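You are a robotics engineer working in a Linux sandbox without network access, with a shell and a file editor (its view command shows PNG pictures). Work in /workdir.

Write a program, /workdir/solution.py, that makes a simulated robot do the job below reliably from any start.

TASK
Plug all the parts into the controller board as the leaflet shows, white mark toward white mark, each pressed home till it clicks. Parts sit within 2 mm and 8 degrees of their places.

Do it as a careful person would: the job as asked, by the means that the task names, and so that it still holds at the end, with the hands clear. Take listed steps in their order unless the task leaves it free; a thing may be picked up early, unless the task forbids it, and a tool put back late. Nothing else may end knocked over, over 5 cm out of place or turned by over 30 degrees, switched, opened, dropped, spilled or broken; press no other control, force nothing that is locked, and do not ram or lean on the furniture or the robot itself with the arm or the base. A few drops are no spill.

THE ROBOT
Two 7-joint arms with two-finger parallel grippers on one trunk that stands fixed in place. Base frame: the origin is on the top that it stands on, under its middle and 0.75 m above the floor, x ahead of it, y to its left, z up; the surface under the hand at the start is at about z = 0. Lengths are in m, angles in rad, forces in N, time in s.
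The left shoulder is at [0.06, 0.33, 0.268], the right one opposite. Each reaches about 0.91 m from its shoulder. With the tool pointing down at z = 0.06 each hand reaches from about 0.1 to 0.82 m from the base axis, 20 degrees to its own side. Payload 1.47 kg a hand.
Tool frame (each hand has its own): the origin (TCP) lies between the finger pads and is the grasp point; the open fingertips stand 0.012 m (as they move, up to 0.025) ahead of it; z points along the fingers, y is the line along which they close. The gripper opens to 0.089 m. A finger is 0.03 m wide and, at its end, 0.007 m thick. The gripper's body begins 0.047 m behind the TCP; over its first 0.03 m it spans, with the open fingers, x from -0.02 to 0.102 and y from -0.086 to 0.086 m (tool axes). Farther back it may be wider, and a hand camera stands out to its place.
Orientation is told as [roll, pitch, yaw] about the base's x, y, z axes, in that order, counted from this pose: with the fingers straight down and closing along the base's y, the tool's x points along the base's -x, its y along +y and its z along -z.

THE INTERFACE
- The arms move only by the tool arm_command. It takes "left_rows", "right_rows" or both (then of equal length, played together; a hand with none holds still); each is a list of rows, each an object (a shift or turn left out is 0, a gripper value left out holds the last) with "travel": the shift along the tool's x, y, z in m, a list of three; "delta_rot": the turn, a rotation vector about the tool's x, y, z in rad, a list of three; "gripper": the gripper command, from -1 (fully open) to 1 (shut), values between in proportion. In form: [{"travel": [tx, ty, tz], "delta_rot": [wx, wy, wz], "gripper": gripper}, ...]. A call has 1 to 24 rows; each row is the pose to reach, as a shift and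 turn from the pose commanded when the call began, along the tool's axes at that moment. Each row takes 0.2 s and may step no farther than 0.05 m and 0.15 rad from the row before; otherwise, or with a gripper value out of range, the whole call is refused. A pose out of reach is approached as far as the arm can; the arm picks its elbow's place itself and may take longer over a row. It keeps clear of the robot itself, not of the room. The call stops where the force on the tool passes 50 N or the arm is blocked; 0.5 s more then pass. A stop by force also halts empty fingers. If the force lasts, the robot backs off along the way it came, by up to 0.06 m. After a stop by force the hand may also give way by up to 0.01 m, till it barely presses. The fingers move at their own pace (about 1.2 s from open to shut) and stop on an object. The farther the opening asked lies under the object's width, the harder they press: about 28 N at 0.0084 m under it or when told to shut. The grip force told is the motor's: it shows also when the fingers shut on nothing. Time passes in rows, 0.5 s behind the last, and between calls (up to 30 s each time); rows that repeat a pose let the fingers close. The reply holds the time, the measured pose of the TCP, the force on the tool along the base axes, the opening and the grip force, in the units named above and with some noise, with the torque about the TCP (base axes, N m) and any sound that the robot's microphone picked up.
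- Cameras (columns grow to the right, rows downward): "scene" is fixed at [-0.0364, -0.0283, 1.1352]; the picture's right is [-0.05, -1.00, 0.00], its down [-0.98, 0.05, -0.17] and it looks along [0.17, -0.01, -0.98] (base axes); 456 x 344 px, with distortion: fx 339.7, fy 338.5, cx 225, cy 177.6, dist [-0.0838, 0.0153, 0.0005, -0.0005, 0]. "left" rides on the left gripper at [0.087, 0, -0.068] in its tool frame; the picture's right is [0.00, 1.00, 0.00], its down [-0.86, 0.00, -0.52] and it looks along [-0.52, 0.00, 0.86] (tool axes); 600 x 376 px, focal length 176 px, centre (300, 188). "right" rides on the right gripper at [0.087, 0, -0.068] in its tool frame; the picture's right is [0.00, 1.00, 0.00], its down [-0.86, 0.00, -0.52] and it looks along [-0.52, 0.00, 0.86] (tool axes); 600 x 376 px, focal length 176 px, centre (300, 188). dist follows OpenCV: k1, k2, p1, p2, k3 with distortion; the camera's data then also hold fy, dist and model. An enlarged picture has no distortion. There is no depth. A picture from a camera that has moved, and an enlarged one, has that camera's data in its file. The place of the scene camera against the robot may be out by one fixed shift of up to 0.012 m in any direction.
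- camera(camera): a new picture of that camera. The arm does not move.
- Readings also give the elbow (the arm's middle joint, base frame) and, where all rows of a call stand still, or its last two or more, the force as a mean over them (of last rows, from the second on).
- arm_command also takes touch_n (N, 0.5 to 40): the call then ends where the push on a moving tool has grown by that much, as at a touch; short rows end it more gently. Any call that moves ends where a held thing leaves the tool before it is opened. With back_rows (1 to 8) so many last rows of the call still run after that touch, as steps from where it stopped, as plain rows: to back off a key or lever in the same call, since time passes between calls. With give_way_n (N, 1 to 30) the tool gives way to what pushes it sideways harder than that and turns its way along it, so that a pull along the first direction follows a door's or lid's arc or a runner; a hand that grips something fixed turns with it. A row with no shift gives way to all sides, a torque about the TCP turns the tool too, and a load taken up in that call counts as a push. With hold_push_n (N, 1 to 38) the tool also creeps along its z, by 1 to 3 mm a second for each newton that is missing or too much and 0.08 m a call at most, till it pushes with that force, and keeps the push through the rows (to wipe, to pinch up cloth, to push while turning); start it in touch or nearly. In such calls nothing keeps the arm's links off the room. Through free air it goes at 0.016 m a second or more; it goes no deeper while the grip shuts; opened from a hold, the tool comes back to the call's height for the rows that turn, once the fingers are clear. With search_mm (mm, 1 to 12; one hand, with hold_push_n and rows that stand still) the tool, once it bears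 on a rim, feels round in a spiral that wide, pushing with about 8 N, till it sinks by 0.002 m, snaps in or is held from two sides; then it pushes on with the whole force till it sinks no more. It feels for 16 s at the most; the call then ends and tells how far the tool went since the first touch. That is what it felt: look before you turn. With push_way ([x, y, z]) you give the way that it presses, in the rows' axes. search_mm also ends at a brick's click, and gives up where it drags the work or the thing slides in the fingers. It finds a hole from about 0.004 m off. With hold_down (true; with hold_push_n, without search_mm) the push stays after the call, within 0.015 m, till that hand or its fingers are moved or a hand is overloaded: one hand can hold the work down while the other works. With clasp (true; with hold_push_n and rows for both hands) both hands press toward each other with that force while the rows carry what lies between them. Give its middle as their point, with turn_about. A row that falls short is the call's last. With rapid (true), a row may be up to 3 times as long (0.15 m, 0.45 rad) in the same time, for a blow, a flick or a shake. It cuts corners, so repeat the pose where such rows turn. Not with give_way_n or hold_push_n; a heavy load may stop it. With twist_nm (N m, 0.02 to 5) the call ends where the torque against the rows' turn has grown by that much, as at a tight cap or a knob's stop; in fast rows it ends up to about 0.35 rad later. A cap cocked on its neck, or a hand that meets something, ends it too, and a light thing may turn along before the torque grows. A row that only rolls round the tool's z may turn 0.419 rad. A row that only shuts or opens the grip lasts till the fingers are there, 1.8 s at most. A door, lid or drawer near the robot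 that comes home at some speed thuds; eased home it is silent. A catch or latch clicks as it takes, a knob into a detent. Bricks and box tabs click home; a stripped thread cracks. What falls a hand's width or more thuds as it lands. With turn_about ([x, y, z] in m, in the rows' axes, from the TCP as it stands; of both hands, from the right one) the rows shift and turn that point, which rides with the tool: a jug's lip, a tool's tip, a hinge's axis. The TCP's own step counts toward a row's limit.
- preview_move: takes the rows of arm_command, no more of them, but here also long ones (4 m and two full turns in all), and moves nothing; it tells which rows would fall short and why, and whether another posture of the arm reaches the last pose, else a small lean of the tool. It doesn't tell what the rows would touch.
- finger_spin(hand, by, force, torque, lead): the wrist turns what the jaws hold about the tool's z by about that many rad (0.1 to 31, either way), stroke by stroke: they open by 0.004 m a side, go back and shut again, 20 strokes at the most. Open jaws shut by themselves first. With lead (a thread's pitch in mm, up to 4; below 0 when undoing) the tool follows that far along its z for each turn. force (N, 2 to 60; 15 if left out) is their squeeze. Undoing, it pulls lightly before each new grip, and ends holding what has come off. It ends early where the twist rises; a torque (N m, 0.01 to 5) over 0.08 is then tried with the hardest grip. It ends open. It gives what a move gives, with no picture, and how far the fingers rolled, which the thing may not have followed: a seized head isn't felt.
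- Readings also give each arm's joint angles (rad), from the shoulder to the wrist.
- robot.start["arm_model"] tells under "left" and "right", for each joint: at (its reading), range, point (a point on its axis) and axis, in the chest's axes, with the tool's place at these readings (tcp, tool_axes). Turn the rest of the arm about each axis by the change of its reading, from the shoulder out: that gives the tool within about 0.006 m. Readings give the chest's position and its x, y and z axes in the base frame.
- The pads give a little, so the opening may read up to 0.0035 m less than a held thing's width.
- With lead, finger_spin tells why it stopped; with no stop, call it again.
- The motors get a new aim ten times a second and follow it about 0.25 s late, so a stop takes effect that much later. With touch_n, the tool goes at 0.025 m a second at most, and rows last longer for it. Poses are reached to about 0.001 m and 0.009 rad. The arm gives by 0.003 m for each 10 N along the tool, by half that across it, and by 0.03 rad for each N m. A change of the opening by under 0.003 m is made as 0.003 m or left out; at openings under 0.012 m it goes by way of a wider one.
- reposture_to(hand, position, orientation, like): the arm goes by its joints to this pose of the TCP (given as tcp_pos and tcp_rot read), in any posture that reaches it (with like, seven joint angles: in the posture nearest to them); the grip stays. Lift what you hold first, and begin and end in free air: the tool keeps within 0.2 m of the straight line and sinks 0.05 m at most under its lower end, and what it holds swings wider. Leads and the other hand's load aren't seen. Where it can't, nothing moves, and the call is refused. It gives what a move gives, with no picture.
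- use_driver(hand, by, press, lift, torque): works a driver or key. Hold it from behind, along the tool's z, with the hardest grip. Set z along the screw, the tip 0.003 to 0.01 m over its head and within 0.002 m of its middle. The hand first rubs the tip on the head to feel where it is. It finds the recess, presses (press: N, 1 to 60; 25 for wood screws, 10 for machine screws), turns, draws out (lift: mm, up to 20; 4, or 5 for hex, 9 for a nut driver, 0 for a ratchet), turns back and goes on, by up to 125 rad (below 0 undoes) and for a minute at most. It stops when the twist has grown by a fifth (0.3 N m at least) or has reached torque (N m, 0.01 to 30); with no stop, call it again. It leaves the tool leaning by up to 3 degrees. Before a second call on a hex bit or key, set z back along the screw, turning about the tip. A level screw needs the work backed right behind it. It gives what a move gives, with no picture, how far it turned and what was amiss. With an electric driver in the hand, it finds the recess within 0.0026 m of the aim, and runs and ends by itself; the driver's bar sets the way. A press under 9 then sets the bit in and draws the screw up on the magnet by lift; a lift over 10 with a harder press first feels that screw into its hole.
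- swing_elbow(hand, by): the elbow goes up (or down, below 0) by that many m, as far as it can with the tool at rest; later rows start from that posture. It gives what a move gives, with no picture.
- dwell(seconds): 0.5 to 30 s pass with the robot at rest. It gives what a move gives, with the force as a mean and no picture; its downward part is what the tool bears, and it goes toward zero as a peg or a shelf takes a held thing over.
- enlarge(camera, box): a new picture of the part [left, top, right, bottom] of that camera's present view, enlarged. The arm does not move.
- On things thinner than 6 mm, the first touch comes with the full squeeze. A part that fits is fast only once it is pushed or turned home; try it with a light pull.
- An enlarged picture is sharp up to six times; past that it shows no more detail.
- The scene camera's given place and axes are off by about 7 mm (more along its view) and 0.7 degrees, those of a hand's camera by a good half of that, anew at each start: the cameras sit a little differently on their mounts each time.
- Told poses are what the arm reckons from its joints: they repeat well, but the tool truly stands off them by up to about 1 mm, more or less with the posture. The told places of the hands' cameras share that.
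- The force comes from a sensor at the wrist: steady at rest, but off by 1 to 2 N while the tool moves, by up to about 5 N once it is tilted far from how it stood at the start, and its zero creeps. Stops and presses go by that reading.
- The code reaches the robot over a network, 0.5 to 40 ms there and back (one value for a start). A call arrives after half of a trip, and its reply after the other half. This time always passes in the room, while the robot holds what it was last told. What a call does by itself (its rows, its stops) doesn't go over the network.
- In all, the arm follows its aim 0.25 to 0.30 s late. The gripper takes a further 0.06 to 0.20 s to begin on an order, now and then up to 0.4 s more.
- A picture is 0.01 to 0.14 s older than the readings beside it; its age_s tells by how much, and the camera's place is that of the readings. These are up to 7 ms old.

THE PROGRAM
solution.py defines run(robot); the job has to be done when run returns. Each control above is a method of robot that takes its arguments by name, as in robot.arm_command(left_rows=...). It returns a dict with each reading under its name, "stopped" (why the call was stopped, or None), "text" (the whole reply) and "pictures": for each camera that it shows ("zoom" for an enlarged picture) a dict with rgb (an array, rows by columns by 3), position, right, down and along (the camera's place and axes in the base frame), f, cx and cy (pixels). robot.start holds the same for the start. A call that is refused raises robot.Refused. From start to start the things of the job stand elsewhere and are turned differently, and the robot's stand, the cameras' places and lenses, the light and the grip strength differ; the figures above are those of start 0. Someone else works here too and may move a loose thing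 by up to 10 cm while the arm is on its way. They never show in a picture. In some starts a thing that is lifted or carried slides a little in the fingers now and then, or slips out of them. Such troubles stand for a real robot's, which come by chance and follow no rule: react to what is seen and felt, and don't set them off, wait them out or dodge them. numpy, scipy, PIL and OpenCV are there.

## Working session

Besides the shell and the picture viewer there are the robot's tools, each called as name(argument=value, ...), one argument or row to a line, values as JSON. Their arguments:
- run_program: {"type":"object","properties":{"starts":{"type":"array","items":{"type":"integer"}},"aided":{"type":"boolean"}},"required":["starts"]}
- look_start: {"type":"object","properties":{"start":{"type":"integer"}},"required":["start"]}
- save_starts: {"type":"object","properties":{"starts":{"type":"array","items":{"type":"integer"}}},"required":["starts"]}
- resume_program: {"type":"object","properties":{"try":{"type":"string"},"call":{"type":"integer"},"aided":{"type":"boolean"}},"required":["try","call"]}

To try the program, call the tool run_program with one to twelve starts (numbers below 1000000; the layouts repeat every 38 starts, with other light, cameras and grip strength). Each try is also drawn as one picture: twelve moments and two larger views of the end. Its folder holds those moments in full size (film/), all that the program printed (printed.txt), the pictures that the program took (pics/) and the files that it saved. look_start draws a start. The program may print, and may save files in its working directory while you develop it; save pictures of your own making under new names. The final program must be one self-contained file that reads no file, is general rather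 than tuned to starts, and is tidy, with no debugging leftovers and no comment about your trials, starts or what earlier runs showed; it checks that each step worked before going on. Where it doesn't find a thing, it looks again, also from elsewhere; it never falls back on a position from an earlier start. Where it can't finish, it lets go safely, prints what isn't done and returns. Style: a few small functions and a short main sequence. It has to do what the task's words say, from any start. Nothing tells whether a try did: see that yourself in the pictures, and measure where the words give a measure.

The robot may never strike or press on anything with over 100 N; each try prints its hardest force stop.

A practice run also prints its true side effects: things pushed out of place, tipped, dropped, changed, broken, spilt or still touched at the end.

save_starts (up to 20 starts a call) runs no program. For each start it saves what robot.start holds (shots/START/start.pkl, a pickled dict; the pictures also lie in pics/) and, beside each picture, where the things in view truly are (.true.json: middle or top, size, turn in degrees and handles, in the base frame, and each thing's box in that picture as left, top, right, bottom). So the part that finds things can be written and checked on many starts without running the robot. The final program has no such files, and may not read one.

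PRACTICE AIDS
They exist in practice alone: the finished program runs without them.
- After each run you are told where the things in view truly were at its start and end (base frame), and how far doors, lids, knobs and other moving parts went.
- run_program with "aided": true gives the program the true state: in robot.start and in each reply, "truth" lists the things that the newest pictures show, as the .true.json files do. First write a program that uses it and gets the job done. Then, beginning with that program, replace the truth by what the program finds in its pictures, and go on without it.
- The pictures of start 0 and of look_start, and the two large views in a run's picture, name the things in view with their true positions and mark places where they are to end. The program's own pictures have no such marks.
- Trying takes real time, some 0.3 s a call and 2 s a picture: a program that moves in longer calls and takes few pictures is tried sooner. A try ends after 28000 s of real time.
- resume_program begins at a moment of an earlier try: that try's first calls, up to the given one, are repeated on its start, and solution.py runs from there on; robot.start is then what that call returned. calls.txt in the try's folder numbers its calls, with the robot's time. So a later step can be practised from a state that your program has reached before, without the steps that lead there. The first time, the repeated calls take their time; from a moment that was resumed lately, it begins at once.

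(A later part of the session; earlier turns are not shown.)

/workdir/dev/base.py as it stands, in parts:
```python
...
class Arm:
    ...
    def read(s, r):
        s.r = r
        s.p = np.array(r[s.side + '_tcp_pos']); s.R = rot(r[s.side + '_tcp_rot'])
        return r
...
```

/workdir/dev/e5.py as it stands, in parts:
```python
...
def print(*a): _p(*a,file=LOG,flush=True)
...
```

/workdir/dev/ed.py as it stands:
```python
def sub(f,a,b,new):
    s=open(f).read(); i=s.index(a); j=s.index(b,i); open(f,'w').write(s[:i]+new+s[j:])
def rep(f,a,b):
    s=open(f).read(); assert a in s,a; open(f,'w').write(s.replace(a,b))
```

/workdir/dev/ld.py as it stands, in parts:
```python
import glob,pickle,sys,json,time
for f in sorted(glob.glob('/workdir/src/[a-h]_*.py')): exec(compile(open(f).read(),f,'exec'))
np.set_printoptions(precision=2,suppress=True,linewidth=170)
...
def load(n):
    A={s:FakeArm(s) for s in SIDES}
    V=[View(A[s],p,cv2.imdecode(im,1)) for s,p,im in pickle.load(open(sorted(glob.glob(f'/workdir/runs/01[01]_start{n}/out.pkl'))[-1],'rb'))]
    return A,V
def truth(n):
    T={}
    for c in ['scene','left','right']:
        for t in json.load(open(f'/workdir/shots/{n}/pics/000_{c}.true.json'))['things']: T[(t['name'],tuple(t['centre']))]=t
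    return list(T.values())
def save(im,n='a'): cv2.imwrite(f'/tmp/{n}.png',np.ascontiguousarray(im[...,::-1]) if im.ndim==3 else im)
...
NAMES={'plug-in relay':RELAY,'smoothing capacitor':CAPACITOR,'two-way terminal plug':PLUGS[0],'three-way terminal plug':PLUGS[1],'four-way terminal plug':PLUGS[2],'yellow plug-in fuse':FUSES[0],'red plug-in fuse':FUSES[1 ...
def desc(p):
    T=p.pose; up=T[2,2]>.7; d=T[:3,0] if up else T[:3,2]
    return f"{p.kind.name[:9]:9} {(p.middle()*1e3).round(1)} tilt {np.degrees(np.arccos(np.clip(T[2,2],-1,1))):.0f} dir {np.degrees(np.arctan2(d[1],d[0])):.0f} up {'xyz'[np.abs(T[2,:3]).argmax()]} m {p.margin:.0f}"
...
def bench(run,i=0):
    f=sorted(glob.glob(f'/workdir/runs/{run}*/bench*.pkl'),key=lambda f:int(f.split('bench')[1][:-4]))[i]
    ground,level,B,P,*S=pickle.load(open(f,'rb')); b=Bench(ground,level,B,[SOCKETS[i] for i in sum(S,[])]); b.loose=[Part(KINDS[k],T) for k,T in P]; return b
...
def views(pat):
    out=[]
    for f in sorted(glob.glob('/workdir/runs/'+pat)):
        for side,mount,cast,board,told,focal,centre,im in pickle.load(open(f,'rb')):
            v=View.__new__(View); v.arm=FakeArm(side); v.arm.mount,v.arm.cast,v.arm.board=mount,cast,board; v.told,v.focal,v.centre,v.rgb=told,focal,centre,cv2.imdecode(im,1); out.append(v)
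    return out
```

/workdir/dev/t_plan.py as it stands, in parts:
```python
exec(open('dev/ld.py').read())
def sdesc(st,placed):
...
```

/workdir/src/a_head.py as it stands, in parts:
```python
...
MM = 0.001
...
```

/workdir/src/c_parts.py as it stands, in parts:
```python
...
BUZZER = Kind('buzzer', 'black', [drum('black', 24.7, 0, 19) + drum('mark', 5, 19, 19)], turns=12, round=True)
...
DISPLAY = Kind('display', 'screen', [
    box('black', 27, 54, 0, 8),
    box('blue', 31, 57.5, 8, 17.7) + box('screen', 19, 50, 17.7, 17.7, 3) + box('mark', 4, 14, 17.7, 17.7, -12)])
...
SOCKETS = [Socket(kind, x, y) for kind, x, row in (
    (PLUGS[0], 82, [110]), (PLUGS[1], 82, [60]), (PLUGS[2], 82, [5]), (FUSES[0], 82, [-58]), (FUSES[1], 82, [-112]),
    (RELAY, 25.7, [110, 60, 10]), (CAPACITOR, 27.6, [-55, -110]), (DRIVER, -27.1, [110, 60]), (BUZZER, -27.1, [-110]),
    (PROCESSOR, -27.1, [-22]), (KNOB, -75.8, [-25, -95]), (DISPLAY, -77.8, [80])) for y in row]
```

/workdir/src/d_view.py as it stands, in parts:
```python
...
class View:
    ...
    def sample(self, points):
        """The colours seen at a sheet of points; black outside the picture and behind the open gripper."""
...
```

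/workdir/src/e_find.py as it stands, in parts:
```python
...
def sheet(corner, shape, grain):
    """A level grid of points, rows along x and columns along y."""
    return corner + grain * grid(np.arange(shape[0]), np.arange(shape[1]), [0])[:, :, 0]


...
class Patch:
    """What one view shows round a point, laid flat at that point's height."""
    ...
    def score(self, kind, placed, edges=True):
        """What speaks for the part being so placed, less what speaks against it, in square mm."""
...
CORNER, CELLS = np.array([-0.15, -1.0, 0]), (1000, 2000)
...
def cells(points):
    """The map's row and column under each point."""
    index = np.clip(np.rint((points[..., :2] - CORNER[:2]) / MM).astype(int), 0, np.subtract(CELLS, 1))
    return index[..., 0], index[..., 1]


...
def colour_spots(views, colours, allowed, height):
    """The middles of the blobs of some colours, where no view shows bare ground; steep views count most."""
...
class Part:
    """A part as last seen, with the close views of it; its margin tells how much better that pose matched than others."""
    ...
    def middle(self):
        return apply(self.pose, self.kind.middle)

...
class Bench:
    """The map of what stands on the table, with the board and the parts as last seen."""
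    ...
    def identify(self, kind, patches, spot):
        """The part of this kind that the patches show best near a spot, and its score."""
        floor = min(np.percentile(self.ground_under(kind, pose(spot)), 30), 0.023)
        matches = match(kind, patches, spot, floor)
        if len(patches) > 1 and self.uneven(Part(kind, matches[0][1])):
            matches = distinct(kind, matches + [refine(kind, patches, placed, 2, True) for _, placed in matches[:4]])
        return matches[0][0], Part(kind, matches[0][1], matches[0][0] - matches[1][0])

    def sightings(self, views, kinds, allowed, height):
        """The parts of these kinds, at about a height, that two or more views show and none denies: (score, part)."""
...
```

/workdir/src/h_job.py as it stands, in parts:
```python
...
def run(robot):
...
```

run_program(
  starts=[4,11,16,17,21,22,23,25,31,37,14,20],
)

```text
start 4: the program ran to its end; ended at 65 s after 105 calls; force stops 0; side effects: none; picture: runs/017_start4/film.png
truly, at the start (base frame, m): plug-in relay middle [0.458, 0.298, 0.016], turned 2.0 degrees; plug-in relay middle [0.326, 0.315, 0.016], turned 12.0 degrees; plug-in relay middle [0.369, -0.231, 0.016], turned -26.0 degrees; smoothing capacitor middle [0.399, -0.079, 0.016], turned -4.0 degrees; smoothing capacitor middle [0.303, -0.353, 0.011], turned 49.0 degrees; two-way terminal plug middle [0.298, 0.359, 0.013], turned 45.0 degrees; three-way terminal plug middle [0.324, 0.577, 0.008], turned -28.0 degrees; four-way terminal plug middle [0.391, -0.139, 0.013], turned -109.0 degrees; yellow plug-in fuse middle [0.442, -0.104, 0.01], turned 20.0 degrees; red plug-in fuse middle [0.176, -0.18, 0.005], turned -25.0 degrees; motor driver module middle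 [0.135, 0.464, 0.008], turned 83.0 degrees; motor driver module middle [0.297, 0.502, 0.013], turned 45.0 degrees; processor module middle [0.112, -0.024, 0.008], turned 75.0 degrees; plug-in buzzer middle [0.357, -0.277, 0.015], turned -126.0 degrees; display module middle [0.17, 0.17, 0.009], turned 89.0 degrees; orange pointer knob middle [0.169, -0.288, 0.009], turned 0.0 degrees
truly, at the end (base frame, m): plug-in relay middle [0.458, 0.298, 0.016], turned 2.0 degrees; plug-in relay middle [0.326, 0.315, 0.016], turned 12.0 degrees; plug-in relay middle [0.369, -0.231, 0.016], turned -26.0 degrees; smoothing capacitor middle [0.399, -0.079, 0.016], turned -4.0 degrees; smoothing capacitor middle [0.303, -0.353, 0.011], turned 49.0 degrees; two-way terminal plug middle [0.298, 0.359, 0.013], turned 45.0 degrees; three-way terminal plug middle [0.324, 0.577, 0.008], turned -28.0 degrees; four-way terminal plug middle [0.391, -0.139, 0.013], turned -109.0 degrees; yellow plug-in fuse middle [0.442, -0.104, 0.01], turned 20.0 degrees; red plug-in fuse middle [0.176, -0.18, 0.005], turned -25.0 degrees; motor driver module middle [0.135, 0.464, 0.008], turned 83.0 degrees; motor driver module middle [0.297, 0.502, 0.013], turned 45.0 degrees; processor module middle [0.112, -0.024, 0.008], turned 75.0 degrees; plug-in buzzer middle [0.357, -0.277, 0.015], turned -126.0 degrees; display module middle [0.17, 0.17, 0.009], turned 89.0 degrees; orange pointer knob middle [0.169, -0.288, 0.009], turned 0.0 degrees

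start 11: the program ran to its end; ended at 52 s after 104 calls; force stops 0; side effects: none; picture: runs/017_start11/film.png
truly, at the start (base frame, m): plug-in relay middle [0.322, 0.208, 0.016], turned 159.0 degrees; plug-in relay middle [0.282, 0.254, 0.016], turned -23.0 degrees; plug-in relay middle [0.439, -0.281, 0.011], turned -95.0 degrees; smoothing capacitor middle [0.334, -0.185, 0.016], turned -49.0 degrees; smoothing capacitor middle [0.214, -0.282, 0.016], turned -26.0 degrees; two-way terminal plug middle [0.405, 0.323, 0.013], turned -11.0 degrees; three-way terminal plug middle [0.293, 0.339, 0.013], turned -127.0 degrees; four-way terminal plug middle [0.378, -0.344, 0.013], turned -85.0 degrees; yellow plug-in fuse middle [0.435, -0.013, 0.009], turned 79.0 degrees; red plug-in fuse middle [0.124, -0.233, 0.009], turned -35.0 degrees; motor driver module middle [0.259, 0.422, 0.013], turned -20.0 degrees; motor driver module middle [0.218, 0.353, 0.013], turned -129.0 degrees; processor module middle [0.105, 0.059, 0.008], turned -78.0 degrees; plug-in buzzer middle [0.35, -0.258, 0.015], turned -141.0 degrees; display module middle [0.035, 0.138, 0.009], turned 124.0 degrees; orange pointer knob middle [0.169, -0.292, 0.014], turned -107.0 degrees
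truly, at the end (base frame, m): plug-in relay middle [0.322, 0.208, 0.016], turned 159.0 degrees; plug-in relay middle [0.282, 0.254, 0.016], turned -23.0 degrees; plug-in relay middle [0.439, -0.281, 0.011], turned -95.0 degrees; smoothing capacitor middle [0.334, -0.185, 0.016], turned -49.0 degrees; smoothing capacitor middle [0.214, -0.282, 0.016], turned -26.0 degrees; two-way terminal plug middle [0.405, 0.323, 0.013], turned -11.0 degrees; three-way terminal plug middle [0.293, 0.339, 0.013], turned -127.0 degrees; four-way terminal plug middle [0.378, -0.344, 0.013], turned -85.0 degrees; yellow plug-in fuse middle [0.435, -0.013, 0.009], turned 79.0 degrees; red plug-in fuse middle [0.124, -0.233, 0.009], turned -35.0 degrees; motor driver module middle [0.259, 0.422, 0.013], turned -20.0 degrees; motor driver module middle [0.218, 0.353, 0.013], turned -129.0 degrees; processor module middle [0.105, 0.059, 0.008], turned -78.0 degrees; plug-in buzzer middle [0.35, -0.258, 0.015], turned -141.0 degrees; display module middle [0.035, 0.138, 0.009], turned 124.0 degrees; orange pointer knob middle [0.169, -0.292, 0.014], turned -107.0 degrees

start 16: the program ran to its end; ended at 59 s after 104 calls; force stops 0; side effects: none; picture: runs/017_start16/film.png
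truly, at the start (base frame, m): plug-in relay middle [0.347, 0.15, 0.016], turned -129.0 degrees; plug-in relay middle [0.306, 0.127, 0.016], turned -2.0 degrees; plug-in relay middle [0.443, -0.398, 0.016], turned 36.0 degrees; smoothing capacitor middle [0.379, -0.269, 0.016], turned -94.0 degrees; smoothing capacitor middle [0.257, -0.553, 0.011], turned 13.0 degrees; two-way terminal plug middle [0.37, 0.326, 0.013], turned -96.0 degrees; three-way terminal plug middle [0.269, 0.195, 0.013], turned 92.0 degrees; four-way terminal plug middle [0.489, -0.473, 0.008], turned 68.0 degrees; yellow plug-in fuse middle [0.48, -0.291, 0.009], turned 87.0 degrees; motor driver module middle [0.283, 0.242, 0.013], turned 121.0 degrees; processor module middle [0.123, -0.231, 0.008], turned -138.0 degrees; plug-in buzzer middle [0.363, -0.456, 0.015], turned 152.0 degrees; display module middle [0.124, 0.105, 0.009], turned -12.0 degrees; orange pointer knob middle [0.253, -0.34, 0.014], turned 163.0 degrees; orange pointer knob middle [0.374, 0.246, 0.014], turned -104.0 degrees; controller board middle [0.33, -0.08, 0.02], turned -90.0 degrees
truly, at the end (base frame, m): plug-in relay middle [0.347, 0.15, 0.016], turned -129.0 degrees; plug-in relay middle [0.306, 0.127, 0.016], turned -2.0 degrees; plug-in relay middle [0.443, -0.398, 0.016], turned 36.0 degrees; smoothing capacitor middle [0.379, -0.269, 0.016], turned -94.0 degrees; smoothing capacitor middle [0.257, -0.553, 0.011], turned 13.0 degrees; two-way terminal plug middle [0.37, 0.326, 0.013], turned -96.0 degrees; three-way terminal plug middle [0.269, 0.195, 0.013], turned 92.0 degrees; four-way terminal plug middle [0.489, -0.473, 0.008], turned 68.0 degrees; yellow plug-in fuse middle [0.48, -0.291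, 0.009], turned 87.0 degrees; red plug-in fuse middle [0.125, -0.462, 0.005], turned 30.0 degrees; motor driver module middle [0.309, 0.388, 0.008], turned -147.0 degrees; motor driver module middle [0.283, 0.242, 0.013], turned 121.0 degrees; processor module middle [0.123, -0.231, 0.008], turned -138.0 degrees; plug-in buzzer middle [0.363, -0.456, 0.015], turned 152.0 degrees; display module middle [0.124, 0.105, 0.009], turned -12.0 degrees; orange pointer knob middle [0.253, -0.34, 0.014], turned 163.0 degrees

start 17: the program ran to its end; ended at 56 s after 104 calls; force stops 0; side effects: none; picture: runs/017_start17/film.png
truly, at the start (base frame, m): plug-in relay middle [0.365, 0.185, 0.022], turned -90.0 degrees; plug-in relay middle [0.28, 0.185, 0.022], turned -90.0 degrees; plug-in relay middle [0.334, -0.469, 0.011], turned 179.0 degrees; smoothing capacitor middle [0.342, -0.256, 0.016], turned -113.0 degrees; smoothing capacitor middle [0.289, -0.361, 0.016], turned 111.0 degrees; two-way terminal plug middle [0.43, 0.248, 0.008], turned -2.0 degrees; three-way terminal plug middle [0.058, 0.229, 0.008], turned 57.0 degrees; four-way terminal plug middle [0.344, -0.309, 0.013], turned -165.0 degrees; yellow plug-in fuse middle [0.444, -0.023, 0.005], turned -152.0 degrees; red plug-in fuse middle [0.187, -0.43, 0.011], turned 147.0 degrees; motor driver module middle [0.197, 0.365, 0.013], turned 138.0 degrees; motor driver module middle [0.22, 0.251, 0.013], turned 178.0 degrees; processor module middle [0.211, -0.247, 0.013], turned -7.0 degrees; plug-in buzzer middle [0.38, -0.382, 0.015], turned -110.0 degrees; display module middle [0.166, 0.22, 0.014], turned -108.0 degrees; orange pointer knob middle [0.198, -0.353,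 0.014], turned -34.0 degrees
truly, at the end (base frame, m): plug-in relay middle [0.365, 0.185, 0.022], turned -90.0 degrees; plug-in relay middle [0.28, 0.185, 0.022], turned -90.0 degrees; plug-in relay middle [0.334, -0.469, 0.011], turned 179.0 degrees; smoothing capacitor middle [0.342, -0.256, 0.016], turned -113.0 degrees; smoothing capacitor middle [0.289, -0.361, 0.016], turned 111.0 degrees; two-way terminal plug middle [0.43, 0.248, 0.008], turned -2.0 degrees; three-way terminal plug middle [0.058, 0.229, 0.008], turned 57.0 degrees; four-way terminal plug middle [0.344, -0.309, 0.013], turned -165.0 degrees; yellow plug-in fuse middle [0.444, -0.023, 0.005], turned -152.0 degrees; red plug-in fuse middle [0.187, -0.43, 0.011], turned 147.0 degrees; motor driver module middle [0.197, 0.365, 0.013], turned 138.0 degrees; motor driver module middle [0.22, 0.251, 0.013], turned 178.0 degrees; processor module middle [0.211, -0.247, 0.013], turned -7.0 degrees; plug-in buzzer middle [0.38, -0.382, 0.015], turned -110.0 degrees; display module middle [0.166, 0.22, 0.014], turned -108.0 degrees; orange pointer knob middle [0.198, -0.353, 0.014], turned -34.0 degrees

start 21: the program ran to its end; ended at 58 s after 105 calls; force stops 0; side effects: none; picture: runs/017_start21/film.png
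truly, at the start (base frame, m): plug-in relay middle [0.494, 0.34, 0.012], turned -177.0 degrees; plug-in relay middle [0.27, 0.332, 0.016], turned -43.0 degrees; plug-in relay middle [0.487, -0.179, 0.011], turned 82.0 degrees; smoothing capacitor middle [0.395, -0.078, 0.016], turned -3.0 degrees; smoothing capacitor middle [0.322, -0.203, 0.016], turned -124.0 degrees; two-way terminal plug middle [0.458, 0.559, 0.008], turned 127.0 degrees; three-way terminal plug middle [0.26, 0.465, 0.013], turned -56.0 degrees; four-way terminal plug middle [0.439, -0.138, 0.013], turned 104.0 degrees; yellow plug-in fuse middle [0.488, -0.012, 0.005], turned 76.0 degrees; red plug-in fuse middle [0.174, -0.171, 0.005], turned 89.0 degrees; motor driver module middle [0.333, 0.417, 0.013], turned 20.0 degrees; motor driver module middle [0.229, 0.516, 0.013], turned 92.0 degrees; processor module middle [0.245, -0.095, 0.013], turned -90.0 degrees; plug-in buzzer middle [0.345, -0.147, 0.015], turned -59.0 degrees; display module middle [0.139, 0.247, 0.009], turned -176.0 degrees; orange pointer knob middle [0.101, -0.188, 0.009], turned 126.0 degrees
truly, at the end (base frame, m): plug-in relay middle [0.494, 0.34, 0.012], turned -177.0 degrees; plug-in relay middle [0.27, 0.332, 0.016], turned -43.0 degrees; plug-in relay middle [0.487, -0.179, 0.011], turned 82.0 degrees; smoothing capacitor middle [0.395, -0.078, 0.016], turned -3.0 degrees; smoothing capacitor middle [0.322, -0.203, 0.016], turned -124.0 degrees; two-way terminal plug middle [0.458, 0.559, 0.008], turned 127.0 degrees; three-way terminal plug middle [0.26, 0.465, 0.013], turned -56.0 degrees; four-way terminal plug middle [0.439, -0.138, 0.013], turned 104.0 degrees; yellow plug-in fuse middle [0.488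, -0.012, 0.005], turned 76.0 degrees; red plug-in fuse middle [0.174, -0.171, 0.005], turned 89.0 degrees; motor driver module middle [0.333, 0.417, 0.013], turned 20.0 degrees; motor driver module middle [0.229, 0.516, 0.013], turned 92.0 degrees; processor module middle [0.245, -0.095, 0.013], turned -90.0 degrees; plug-in buzzer middle [0.345, -0.147, 0.015], turned -59.0 degrees; display module middle [0.139, 0.247, 0.009], turned -176.0 degrees; orange pointer knob middle [0.101, -0.188, 0.009], turned 126.0 degrees

start 22: the program ran to its end; ended at 53 s after 104 calls; force stops 0; side effects: none; picture: runs/017_start22/film.png
truly, at the start (base frame, m): plug-in relay middle [0.415, 0.235, 0.022], turned -90.0 degrees; plug-in relay middle [0.353, 0.216, 0.016], turned 151.0 degrees; plug-in relay middle [0.276, -0.251, 0.016], turned -12.0 degrees; smoothing capacitor middle [0.415, -0.195, 0.023], turned -90.0 degrees; smoothing capacitor middle [0.28, -0.361, 0.016], turned 128.0 degrees; two-way terminal plug middle [0.485, 0.388, 0.008], turned -124.0 degrees; three-way terminal plug middle [0.33, 0.361, 0.013], turned -88.0 degrees; four-way terminal plug middle [0.424, -0.248, 0.013], turned 58.0 degrees; yellow plug-in fuse middle [0.483, -0.113, 0.009], turned 69.0 degrees; red plug-in fuse middle [0.172, -0.31, 0.005], turned 90.0 degrees; motor driver module middle [0.26, 0.402, 0.013], turned -78.0 degrees; motor driver module middle [0.223, 0.323, 0.013], turned 48.0 degrees; processor module middle [0.163, -0.018, 0.008], turned 62.0 degrees; plug-in buzzer middle [0.365, -0.288, 0.015], turned -30.0 degrees; display module middle [0.231, 0.224, 0.014], turned 53.0 degrees; orange pointer knob middle [0.133, -0.241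, 0.009], turned 126.0 degrees
truly, at the end (base frame, m): plug-in relay middle [0.415, 0.235, 0.022], turned -90.0 degrees; plug-in relay middle [0.353, 0.216, 0.016], turned 151.0 degrees; plug-in relay middle [0.276, -0.251, 0.016], turned -12.0 degrees; smoothing capacitor middle [0.415, -0.195, 0.023], turned -90.0 degrees; smoothing capacitor middle [0.28, -0.361, 0.016], turned 128.0 degrees; two-way terminal plug middle [0.485, 0.388, 0.008], turned -124.0 degrees; three-way terminal plug middle [0.33, 0.361, 0.013], turned -88.0 degrees; four-way terminal plug middle [0.424, -0.248, 0.013], turned 58.0 degrees; yellow plug-in fuse middle [0.483, -0.113, 0.009], turned 69.0 degrees; red plug-in fuse middle [0.172, -0.31, 0.005], turned 90.0 degrees; motor driver module middle [0.26, 0.402, 0.013], turned -78.0 degrees; motor driver module middle [0.223, 0.323, 0.013], turned 48.0 degrees; processor module middle [0.163, -0.018, 0.008], turned 62.0 degrees; plug-in buzzer middle [0.365, -0.288, 0.015], turned -30.0 degrees; display module middle [0.231, 0.224, 0.014], turned 53.0 degrees; orange pointer knob middle [0.133, -0.241, 0.009], turned 126.0 degrees

start 23: the program ran to its end; ended at 59 s after 105 calls; force stops 0; side effects: none; picture: runs/017_start23/film.png
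truly, at the start (base frame, m): plug-in relay middle [0.494, 0.161, 0.011], turned -160.0 degrees; plug-in relay middle [0.33, 0.335, 0.022], turned -90.0 degrees; plug-in relay middle [0.488, -0.186, 0.011], turned 86.0 degrees; smoothing capacitor middle [0.415, -0.095, 0.023], turned -90.0 degrees; smoothing capacitor middle [0.256, -0.34, 0.011], turned -114.0 degrees; two-way terminal plug middle [0.422, 0.453, 0.013], turned 82.0 degrees; three-way terminal plug middle [0.344, 0.438, 0.013], turned 32.0 degrees; four-way terminal plug middle [0.415, -0.231, 0.013], turned -23.0 degrees; yellow plug-in fuse middle [0.332, -0.056, 0.01], turned -24.0 degrees; red plug-in fuse middle [0.204, -0.313, 0.009], turned -4.0 degrees; motor driver module middle [0.293, 0.385, 0.013], turned 43.0 degrees; motor driver module middle [0.292, 0.516, 0.013], turned -38.0 degrees; processor module middle [0.113, -0.082, 0.008], turned 34.0 degrees; plug-in buzzer middle [0.353, -0.168, 0.015], turned 9.0 degrees; display module middle [0.158, 0.268, 0.01], turned -146.0 degrees; orange pointer knob middle [0.115, -0.216, 0.009], turned -139.0 degrees
truly, at the end (base frame, m): plug-in relay middle [0.494, 0.161, 0.011], turned -160.0 degrees; plug-in relay middle [0.33, 0.335, 0.022], turned -90.0 degrees; plug-in relay middle [0.488, -0.186, 0.011], turned 86.0 degrees; smoothing capacitor middle [0.415, -0.095, 0.023], turned -90.0 degrees; smoothing capacitor middle [0.256, -0.34, 0.011], turned -114.0 degrees; two-way terminal plug middle [0.422, 0.453, 0.013], turned 82.0 degrees; three-way terminal plug middle [0.344, 0.438, 0.013], turned 32.0 degrees; four-way terminal plug middle [0.415, -0.231, 0.013], turned -23.0 degrees; yellow plug-in fuse middle [0.332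, -0.056, 0.01], turned -24.0 degrees; red plug-in fuse middle [0.204, -0.313, 0.009], turned -4.0 degrees; motor driver module middle [0.293, 0.385, 0.013], turned 43.0 degrees; motor driver module middle [0.292, 0.516, 0.013], turned -38.0 degrees; processor module middle [0.113, -0.082, 0.008], turned 34.0 degrees; plug-in buzzer middle [0.353, -0.168, 0.015], turned 9.0 degrees; display module middle [0.158, 0.268, 0.01], turned -146.0 degrees; orange pointer knob middle [0.115, -0.216, 0.009], turned -139.0 degrees

start 25: the program ran to its end; ended at 63 s after 105 calls; force stops 0; side effects: none; picture: runs/017_start25/film.png
truly, at the start (base frame, m): plug-in relay middle [0.355, 0.329, 0.016], turned -153.0 degrees; plug-in relay middle [0.279, 0.299, 0.016], turned -155.0 degrees; plug-in relay middle [0.297, -0.363, 0.011], turned -145.0 degrees; smoothing capacitor middle [0.409, -0.097, 0.016], turned 166.0 degrees; smoothing capacitor middle [0.25, -0.206, 0.016], turned 70.0 degrees; two-way terminal plug middle [0.349, 0.381, 0.013], turned 90.0 degrees; three-way terminal plug middle [0.198, 0.417, 0.013], turned 159.0 degrees; four-way terminal plug middle [0.408, -0.227, 0.013], turned 124.0 degrees; yellow plug-in fuse middle [0.438, 0.113, 0.021], turned 104.0 degrees; red plug-in fuse middle [0.205, -0.206, 0.01], turned 157.0 degrees; motor driver module middle [0.24, 0.505, 0.013], turned -7.0 degrees; motor driver module middle [0.328, 0.497, 0.013], turned -133.0 degrees; processor module middle [0.104, 0.041, 0.008], turned 175.0 degrees; plug-in buzzer middle [0.312, -0.188, 0.015], turned -90.0 degrees; display module middle [0.206, 0.322, 0.014], turned 10.0 degrees; orange pointer knob middle [0.076, -0.234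, 0.009], turned -174.0 degrees
truly, at the end (base frame, m): plug-in relay middle [0.355, 0.329, 0.016], turned -153.0 degrees; plug-in relay middle [0.279, 0.299, 0.016], turned -155.0 degrees; plug-in relay middle [0.297, -0.363, 0.011], turned -145.0 degrees; smoothing capacitor middle [0.409, -0.097, 0.016], turned 166.0 degrees; smoothing capacitor middle [0.25, -0.206, 0.016], turned 70.0 degrees; two-way terminal plug middle [0.349, 0.381, 0.013], turned 90.0 degrees; three-way terminal plug middle [0.198, 0.417, 0.013], turned 159.0 degrees; four-way terminal plug middle [0.408, -0.227, 0.013], turned 124.0 degrees; yellow plug-in fuse middle [0.438, 0.113, 0.021], turned 104.0 degrees; red plug-in fuse middle [0.205, -0.206, 0.01], turned 157.0 degrees; motor driver module middle [0.24, 0.505, 0.013], turned -7.0 degrees; motor driver module middle [0.328, 0.497, 0.013], turned -133.0 degrees; processor module middle [0.104, 0.041, 0.008], turned 175.0 degrees; plug-in buzzer middle [0.312, -0.188, 0.015], turned -90.0 degrees; display module middle [0.206, 0.322, 0.014], turned 10.0 degrees; orange pointer knob middle [0.076, -0.234, 0.009], turned -174.0 degrees

start 31: the program ran to its end; ended at 64 s after 105 calls; force stops 0; side effects: none; picture: runs/017_start31/film.png
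truly, at the start (base frame, m): plug-in relay middle [0.308, 0.33, 0.016], turned -84.0 degrees; plug-in relay middle [0.353, 0.338, 0.016], turned -123.0 degrees; plug-in relay middle [0.441, -0.207, 0.016], turned -116.0 degrees; smoothing capacitor middle [0.385, -0.127, 0.016], turned 53.0 degrees; smoothing capacitor middle [0.333, -0.284, 0.016], turned 45.0 degrees; two-way terminal plug middle [0.455, 0.438, 0.013], turned -127.0 degrees; three-way terminal plug middle [0.304, 0.458, 0.013], turned -72.0 degrees; four-way terminal plug middle [0.358, -0.237, 0.013], turned -177.0 degrees; yellow plug-in fuse middle [0.442, -0.082, 0.01], turned -25.0 degrees; red plug-in fuse middle [0.174, -0.298, 0.005], turned -177.0 degrees; motor driver module middle [0.376, 0.415, 0.013], turned -100.0 degrees; motor driver module middle [0.235, 0.443, 0.013], turned -16.0 degrees; processor module middle [0.137, -0.015, 0.008], turned -115.0 degrees; plug-in buzzer middle [0.439, -0.141, 0.015], turned 38.0 degrees; display module middle [0.171, 0.358, 0.009], turned -83.0 degrees; orange pointer knob middle [0.399, 0.464, 0.014], turned -170.0 degrees
truly, at the end (base frame, m): plug-in relay middle [0.308, 0.33, 0.016], turned -84.0 degrees; plug-in relay middle [0.353, 0.338, 0.016], turned -123.0 degrees; plug-in relay middle [0.441, -0.207, 0.016], turned -116.0 degrees; smoothing capacitor middle [0.385, -0.127, 0.016], turned 53.0 degrees; smoothing capacitor middle [0.333, -0.284, 0.016], turned 45.0 degrees; two-way terminal plug middle [0.455, 0.438, 0.013], turned -127.0 degrees; three-way terminal plug middle [0.304, 0.458, 0.013], turned -72.0 degrees; four-way terminal plug middle [0.358, -0.237, 0.013], turned -177.0 degrees; yellow plug-in fuse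 middle [0.442, -0.082, 0.01], turned -25.0 degrees; red plug-in fuse middle [0.174, -0.298, 0.005], turned -177.0 degrees; motor driver module middle [0.376, 0.415, 0.013], turned -100.0 degrees; motor driver module middle [0.235, 0.443, 0.013], turned -16.0 degrees; processor module middle [0.137, -0.015, 0.008], turned -115.0 degrees; plug-in buzzer middle [0.439, -0.141, 0.015], turned 38.0 degrees; display module middle [0.171, 0.358, 0.009], turned -83.0 degrees; orange pointer knob middle [0.132, -0.139, 0.009], turned -84.0 degrees

start 37: the program ran to its end; ended at 71 s after 106 calls; force stops 0; side effects: none; picture: runs/017_start37/film.png
truly, at the start (base frame, m): plug-in relay middle [0.342, 0.349, 0.016], turned 106.0 degrees; plug-in relay middle [0.347, 0.303, 0.016], turned -173.0 degrees; plug-in relay middle [0.419, -0.218, 0.016], turned 1.0 degrees; smoothing capacitor middle [0.383, -0.076, 0.016], turned 128.0 degrees; smoothing capacitor middle [0.327, -0.213, 0.016], turned 107.0 degrees; two-way terminal plug middle [0.376, 0.476, 0.013], turned 70.0 degrees; three-way terminal plug middle [0.262, 0.52, 0.013], turned -108.0 degrees; four-way terminal plug middle [0.398, -0.15, 0.013], turned 50.0 degrees; yellow plug-in fuse middle [0.494, 0.184, 0.005], turned -101.0 degrees; red plug-in fuse middle [0.179, -0.154, 0.009], turned -99.0 degrees; motor driver module middle [0.146, 0.413, 0.008], turned 155.0 degrees; motor driver module middle [0.226, 0.519, 0.013], turned -84.0 degrees; processor module middle [0.127, -0.042, 0.008], turned -139.0 degrees; plug-in buzzer middle [0.35, -0.157, 0.015], turned 176.0 degrees; display module middle [0.242, 0.306, 0.014], turned 3.0 degrees; orange pointer knob middle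 [0.217, -0.256, 0.014], turned -115.0 degrees
truly, at the end (base frame, m): plug-in relay middle [0.342, 0.349, 0.016], turned 106.0 degrees; plug-in relay middle [0.347, 0.303, 0.016], turned -173.0 degrees; plug-in relay middle [0.419, -0.218, 0.016], turned 1.0 degrees; smoothing capacitor middle [0.383, -0.076, 0.016], turned 128.0 degrees; smoothing capacitor middle [0.327, -0.213, 0.016], turned 107.0 degrees; two-way terminal plug middle [0.376, 0.476, 0.013], turned 70.0 degrees; three-way terminal plug middle [0.262, 0.52, 0.013], turned -108.0 degrees; four-way terminal plug middle [0.398, -0.15, 0.013], turned 50.0 degrees; yellow plug-in fuse middle [0.494, 0.184, 0.005], turned -101.0 degrees; red plug-in fuse middle [0.179, -0.154, 0.009], turned -99.0 degrees; motor driver module middle [0.146, 0.413, 0.008], turned 155.0 degrees; motor driver module middle [0.226, 0.519, 0.013], turned -84.0 degrees; processor module middle [0.127, -0.042, 0.008], turned -139.0 degrees; plug-in buzzer middle [0.35, -0.157, 0.015], turned 176.0 degrees; display module middle [0.242, 0.306, 0.014], turned 3.0 degrees; orange pointer knob middle [0.217, -0.256, 0.014], turned -115.0 degrees

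start 14: the program ran to its end; ended at 49 s after 104 calls; force stops 0; side effects: none; picture: runs/017_start14/film.png
truly, at the start (base frame, m): plug-in relay middle [0.419, 0.203, 0.016], turned -99.0 degrees; plug-in relay middle [0.355, 0.206, 0.016], turned -57.0 degrees; plug-in relay middle [0.368, -0.332, 0.016], turned -169.0 degrees; smoothing capacitor middle [0.373, -0.17, 0.016], turned -23.0 degrees; smoothing capacitor middle [0.316, -0.31, 0.016], turned -37.0 degrees; two-way terminal plug middle [0.385, 0.38, 0.013], turned -120.0 degrees; three-way terminal plug middle [0.22, 0.412, 0.013], turned -59.0 degrees; four-way terminal plug middle [0.526, -0.388, 0.008], turned 123.0 degrees; yellow plug-in fuse middle [0.438, -0.189, 0.01], turned 78.0 degrees; red plug-in fuse middle [0.215, -0.329, 0.01], turned 136.0 degrees; motor driver module middle [0.291, 0.421, 0.013], turned 147.0 degrees; motor driver module middle [0.36, 0.321, 0.013], turned 165.0 degrees; processor module middle [0.073, -0.16, 0.008], turned -30.0 degrees; plug-in buzzer middle [0.298, -0.253, 0.015], turned -13.0 degrees; display module middle [0.1, 0.184, 0.009], turned -94.0 degrees; orange pointer knob middle [0.229, -0.278, 0.014], turned -157.0 degrees
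truly, at the end (base frame, m): plug-in relay middle [0.419, 0.203, 0.016], turned -99.0 degrees; plug-in relay middle [0.355, 0.206, 0.016], turned -57.0 degrees; plug-in relay middle [0.368, -0.332, 0.016], turned -169.0 degrees; smoothing capacitor middle [0.373, -0.17, 0.016], turned -23.0 degrees; smoothing capacitor middle [0.316, -0.31, 0.016], turned -37.0 degrees; two-way terminal plug middle [0.385, 0.38, 0.013], turned -120.0 degrees; three-way terminal plug middle [0.22, 0.412, 0.013], turned -59.0 degrees; four-way terminal plug middle [0.526, -0.388, 0.008], turned 123.0 degrees; yellow plug-in fuse middle [0.438, -0.189, 0.01], turned 78.0 degrees; red plug-in fuse middle [0.215, -0.329, 0.01], turned 136.0 degrees; motor driver module middle [0.291, 0.421, 0.013], turned 147.0 degrees; motor driver module middle [0.36, 0.321, 0.013], turned 165.0 degrees; processor module middle [0.073, -0.16, 0.008], turned -30.0 degrees; plug-in buzzer middle [0.298, -0.253, 0.015], turned -13.0 degrees; display module middle [0.1, 0.184, 0.009], turned -94.0 degrees; orange pointer knob middle [0.229, -0.278, 0.014], turned -157.0 degrees

start 20: the program ran to its end; ended at 55 s after 104 calls; force stops 0; side effects: none; picture: runs/017_start20/film.png
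truly, at the start (base frame, m): plug-in relay middle [0.504, 0.092, 0.011], turned 163.0 degrees; plug-in relay middle [0.322, 0.213, 0.016], turned 139.0 degrees; plug-in relay middle [0.443, -0.374, 0.016], turned -110.0 degrees; smoothing capacitor middle [0.425, -0.189, 0.016], turned -82.0 degrees; smoothing capacitor middle [0.287, -0.311, 0.016], turned 2.0 degrees; two-way terminal plug middle [0.438, 0.421, 0.013], turned 105.0 degrees; three-way terminal plug middle [0.36, 0.323, 0.013], turned 157.0 degrees; four-way terminal plug middle [0.327, -0.232, 0.013], turned -178.0 degrees; yellow plug-in fuse middle [0.494, -0.017, 0.005], turned -48.0 degrees; motor driver module middle [0.339, 0.458, 0.008], turned 28.0 degrees; motor driver module middle [0.226, 0.395, 0.013], turned -36.0 degrees; processor module middle [0.037, -0.121, 0.008], turned -75.0 degrees; plug-in buzzer middle [0.344, -0.346, 0.015], turned 31.0 degrees; display module middle [0.245, 0.235, 0.014], turned -90.0 degrees; orange pointer knob middle [0.226, -0.28, 0.014], turned -30.0 degrees; orange pointer knob middle [0.422, 0.276, 0.014], turned 39.0 degrees
truly, at the end (base frame, m): plug-in relay middle [0.504, 0.092, 0.011], turned 163.0 degrees; plug-in relay middle [0.322, 0.213, 0.016], turned 139.0 degrees; plug-in relay middle [0.443, -0.374, 0.016], turned -110.0 degrees; smoothing capacitor middle [0.425, -0.189, 0.016], turned -82.0 degrees; smoothing capacitor middle [0.287, -0.311, 0.016], turned 2.0 degrees; two-way terminal plug middle [0.438, 0.421, 0.013], turned 105.0 degrees; three-way terminal plug middle [0.36, 0.323, 0.013], turned 157.0 degrees; four-way terminal plug middle [0.327, -0.232, 0.013], turned -178.0 degrees; yellow plug-in fuse middle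 [0.494, -0.017, 0.005], turned -48.0 degrees; red plug-in fuse middle [0.207, -0.352, 0.011], turned 82.0 degrees; motor driver module middle [0.339, 0.458, 0.008], turned 28.0 degrees; motor driver module middle [0.226, 0.395, 0.013], turned -36.0 degrees; processor module middle [0.037, -0.121, 0.008], turned -75.0 degrees; plug-in buzzer middle [0.344, -0.346, 0.015], turned 31.0 degrees; display module middle [0.245, 0.235, 0.014], turned -90.0 degrees; orange pointer knob middle [0.226, -0.28, 0.014], turned -30.0 degrees
```

```bash
cd /workdir; for d in runs/01[7-9]* runs/02*; do echo $d $(grep -E 'SEEK|!!|REFUSED' $d/log.txt | cut -c1-60); done
```

```text
runs/017_start11 51.7 SEEK 38s 16 board [279.6 20.2 17. ]
runs/017_start14 48.5 SEEK 40s 17 board [329.1 20.6 17. ]
runs/017_start16 58.0 SEEK 35s 17 board [330.3 -78.6 17. ]
runs/017_start17 55.5 SEEK 39s 17 board [281.1 -30.3 17. ]
runs/017_start20 54.8 SEEK 37s 17 board [329.1 19.8 17. ]
runs/017_start21 57.8 SEEK 36s 17 board [330.1 120.2 17. ]
runs/017_start22 52.9 SEEK 38s 17 board [329.8 20.8 17. ]
runs/017_start23 58.3 SEEK 35s 17 board [330.2 120.1 17. ]
runs/017_start25 62.6 SEEK 37s 17 board [311.7 101.5 17. ]
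runs/017_start31 64.0 SEEK 33s 17 board [344.3 106.4 17. ]
runs/017_start37 70.2 SEEK 37s 17 board [329. 119.8 17. ]
runs/017_start4 64.5 SEEK 34s 17 board [343.8 106.1 17. ]
runs/02*grep: runs/02*/log.txt: No such file or directory
```

```bash
cd /workdir && cat >> dev/ld.py <<'EOF'
def getbench(n):
    if glob.glob(f'/workdir/runs/017_start{n}/bench*'): return bench(f'017_start{n}/../017_start{n}/../017_start{n}/'[:0]+f'017_start{n}/.'[:-2]+'/')
    ground,level,B,P=pickle.load(open(f'/tmp/bench{n}.pkl','rb')); b=Bench(ground,level,B,[]); b.loose=[Part(list(NAMES.values())[k],T) for k,T in P]; return b
def compare(n,b,tol=3):
    T=[t for t in truth(n%38) if t['name'] in NAMES]; seen=set()
    for p in b.loose:
        t=min(T,key=lambda t:np.linalg.norm(t['centre']-p.middle())); e=(p.middle()-t['centre'])*1e3
        if np.linalg.norm(e)<20: seen.add(id(t))
        if np.linalg.norm(e)<20 and (NAMES[t['name']] is not p.kind or np.linalg.norm(e)>tol): print(' ',n,desc(p),'|',t['name'],e.round(1),t['yaw'],t['tilt'])
    for t in T:
        if id(t) not in seen and not any(np.linalg.norm(np.subtract(t['centre'],u['centre']))<.01 for u in T if id(u) in seen): print(' ',n,'MISSED',t['name'],t['centre'],t['yaw'],t['tilt'])
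EOF
python - <<'EOF'
exec(open('dev/ed.py').read())
rep('dev/ld.py',"""return bench(f'017_start{n}/../017_start{n}/../017_start{n}/'[:0]+f'017_start{n}/.'[:-2]+'/')""","return bench(f'017_start{n}/')")
rep('dev/ld.py',"f'/workdir/runs/{run}*/bench*.pkl'","f'/workdir/runs/{run}'+('' if run[-1]=='/' else '*/')+'bench*.pkl'")
EOF
cat > /tmp/t.py <<'EOF'
exec(open('dev/ld.py').read())
for n in (4,11,16,17,21,22,23,25,31,37,14,20): compare(n,getbench(n))
EOF
python /tmp/t.py
```

```text
  11 yellow fu [435.2 -12.2   4.3] tilt 87 dir -14 up x m 0 | yellow plug-in fuse [ 0.2  0.8 -4.7] 79.0 103
  11 red fuse  [ 122.1 -232.9    5. ] tilt 101 dir -123 up x m 0 | red plug-in fuse [-1.9  0.1 -4. ] -35.0 105
  11 MISSED display module [0.035, 0.138, 0.009] 124.0 0
  16 relay     [ 444.2 -395.    16. ] tilt 90 dir -143 up y m 0 | plug-in relay [ 1.2  3.  -0. ] 36.0 90
  16 yellow fu [ 480.4 -292.3    6.2] tilt 101 dir -2 up x m 0 | yellow plug-in fuse [ 0.4 -1.3 -2.8] 87.0 105
  17 motor dri [217.9 252.3  16.3] tilt 0 dir -91 up z m 0 | motor driver module [-2.1  1.3  3.3] 178.0 94
  23 red fuse  [ 203.  -313.7    4.3] tilt 95 dir -92 up x m 0 | red plug-in fuse [-1.  -0.7 -4.7] -4.0 103
  14 MISSED plug-in buzzer [0.298, -0.253, 0.015] -13.0 0
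```

```bash
cd /workdir && cat > /tmp/t.py <<'EOF'
exec(open('dev/ld.py').read())
ims=[]
for n,c,kind in ((11,(.035,.138,.012),DISPLAY),(14,(.298,-.253,.012),BUZZER)):
    V=views(f'017_start{n}/survey*.pkl'); b=getbench(n); c=np.array(c)
    print([desc(p) for p in b.loose if p.kind is kind], b.level[cells(c)])
    print([s.round(3) for _,s in colour_spots(V,{kind.colour},b.level&(b.fixed==b.ground),.012)])
    P=[Patch(v,c,.7*MM) for v in V if v.sample(sheet(c-(.01,.01,0),(2,2),.02)).any(2).all()]
    if P: s,p=b.identify(kind,P[:3],c); print(len(P),s/kind.area,desc(p),[round(q.score(kind,p.pose)/kind.area,2) for q in P])
    ims.append(np.hstack([v.sample(sheet(c-(.06,.06,0),(240,240),.0005))[::-1,::-1] for v in V]))
save(np.vstack(ims))
EOF
python /tmp/t.py
```

```text
[] True
[array([0.03, 0.14, 0.01]), array([ 0.65, -0.48,  0.01]), array([ 0.44, -0.01,  0.01])]
3 1.4800590412199757 display   [ 33.4 137.    8.8] tilt 0 dir -145 up z m 440 [np.float64(1.19), np.float64(1.83), np.float64(1.42)]
['buzzer    [356.   32.   26.1] tilt 161 dir -166 up z m 0'] True
[array([0.41, 0.19, 0.01]), array([0.3 , 0.42, 0.01]), array([0.36, 0.19, 0.01]), array([ 0.25, -0.34,  0.01]), array([ 0.35, -0.34,  0.01]), array([0.37, 0.32, 0.01])]
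4 1.1680169310910262 buzzer    [ 298.7 -250.3   14.5] tilt 0 dir -178 up z m 82 [np.float64(1.46), np.float64(1.29), np.float64(0.75), np.float64(0.12)]
```

View /tmp/a.png

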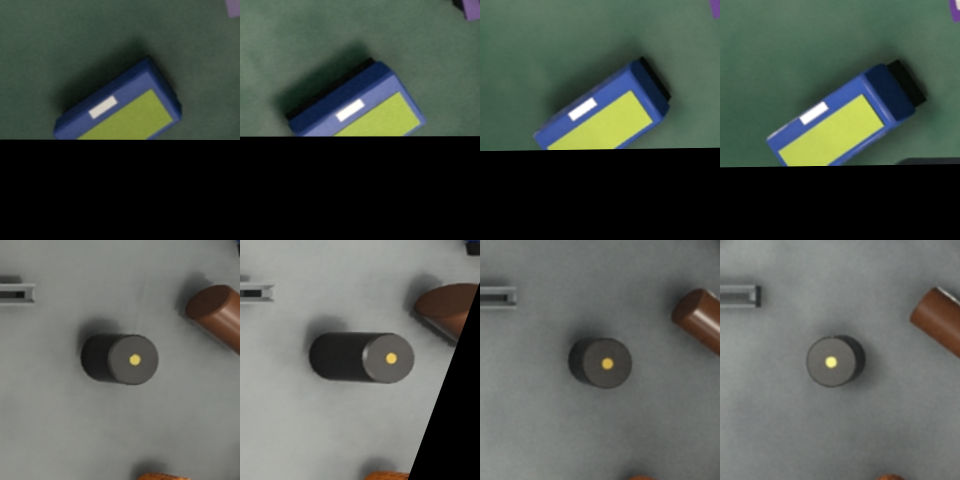

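```bash
cd /workdir && cat > /tmp/t.py <<'EOF'
exec(open('dev/ld.py').read().replace("exec(compile(open(f).read(),f,'exec'))","exec(compile(open(f).read().replace('[:6]:\\n            near','[:20]:\\n            near'),f,'exec'))"))
for n in map(int,sys.argv[1:]):
    V=views(f'017_start{n}/survey*.pkl'); b=getbench(n); b.loose=[]
    c=np.array([t['centre'] for t in truth(n) if 'buzzer' in t['name']][0])
    S=[s for _,s in colour_spots(V,{'black'},b.level&(b.fixed==b.ground),.012)]
    d=[np.linalg.norm((s-c)[:2]) for s in S]; s=S[np.argmin(d)]
    real=[sc/p.kind.area for sc,p in b.sightings(V,[BUZZER],b.level&(b.fixed==b.ground)&(np.linalg.norm(sheet(CORNER,CELLS,MM)-s*(1,1,0),axis=2)<.012),.012)]
    best={}
    for sc,p in b.sightings(V,[s.kind for s in SOCKETS],b.fixed>b.ground,.033): best[p.kind.name]=max(best.get(p.kind.name,0),round(sc/p.kind.area,2))
    print(n,'rank',np.argmin(d),len(S),'real',np.round(real,2),'false',best,flush=True)
EOF
(timeout 550 python /tmp/t.py 14 4 11 16 17 > /tmp/o1 & timeout 550 python /tmp/t.py 21 22 23 25 31 > /tmp/o2; wait; cat /tmp/o1 /tmp/o2 | sed 's/np.float[0-9]*//g')
```

```text
14 rank 6 20 real [0.93] false {'2-way plug': (1.06), '3-way plug': (1.07), '4-way plug': (1.06), 'yellow fuse': (1.06), 'buzzer': (0.85), 'red fuse': (1.11), 'motor driver': (0.94)}
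4 rank 1 20 real [0.87] false {'2-way plug': (1.19), '3-way plug': (1.16), '4-way plug': (1.08), 'yellow fuse': (1.1), 'buzzer': (0.81), 'red fuse': (1.18), 'motor driver': (1.03)}
11 rank 1 20 real [0.88] false {'2-way plug': (1.03), '3-way plug': (1.08), '4-way plug': (1.14), 'yellow fuse': (1.04), 'buzzer': (0.53), 'red fuse': (1.12), 'motor driver': (0.84)}
16 rank 1 20 real [1.17] false {'2-way plug': (0.79), '3-way plug': (0.94), '4-way plug': (0.89), 'yellow fuse': (1.03), 'buzzer': (0.58), 'red fuse': (1.13), 'motor driver': (0.96)}
17 rank 3 20 real [0.96] false {'2-way plug': (0.91), '3-way plug': (0.88), '4-way plug': (0.88), 'yellow fuse': (1.16), 'buzzer': (0.62), 'red fuse': (1.05), 'motor driver': (0.85)}
21 rank 0 20 real [1.09] false {'knob': (0.59), 'red fuse': (1.19), 'motor driver': (1.0), 'yellow fuse': (1.17), 'buzzer': (0.8), '2-way plug': (1.46), '3-way plug': (1.44), '4-way plug': (1.34)}
22 rank 0 20 real [1.13] false {'red fuse': (1.14), 'motor driver': (0.97), 'yellow fuse': (1.07), 'buzzer': (0.63), '2-way plug': (1.23), '3-way plug': (1.18), '4-way plug': (1.08)}
23 rank 1 20 real [1.16] false {'red fuse': (1.15), 'motor driver': (0.99), 'yellow fuse': (1.16), 'buzzer': (0.85), '2-way plug': (1.34), '3-way plug': (1.29), '4-way plug': (1.27)}
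25 rank 3 20 real [0.94] false {'red fuse': (1.16), 'motor driver': (0.94), 'yellow fuse': (1.07), 'buzzer': (0.73), '2-way plug': (1.13), '3-way plug': (1.17), '4-way plug': (1.11)}
31 rank 1 20 real [1.14] false {'red fuse': (1.15), 'motor driver': (0.96), 'yellow fuse': (1.18), 'buzzer': (0.92), '2-way plug': (1.18), '3-way plug': (1.11), '4-way plug': (1.02)}
```

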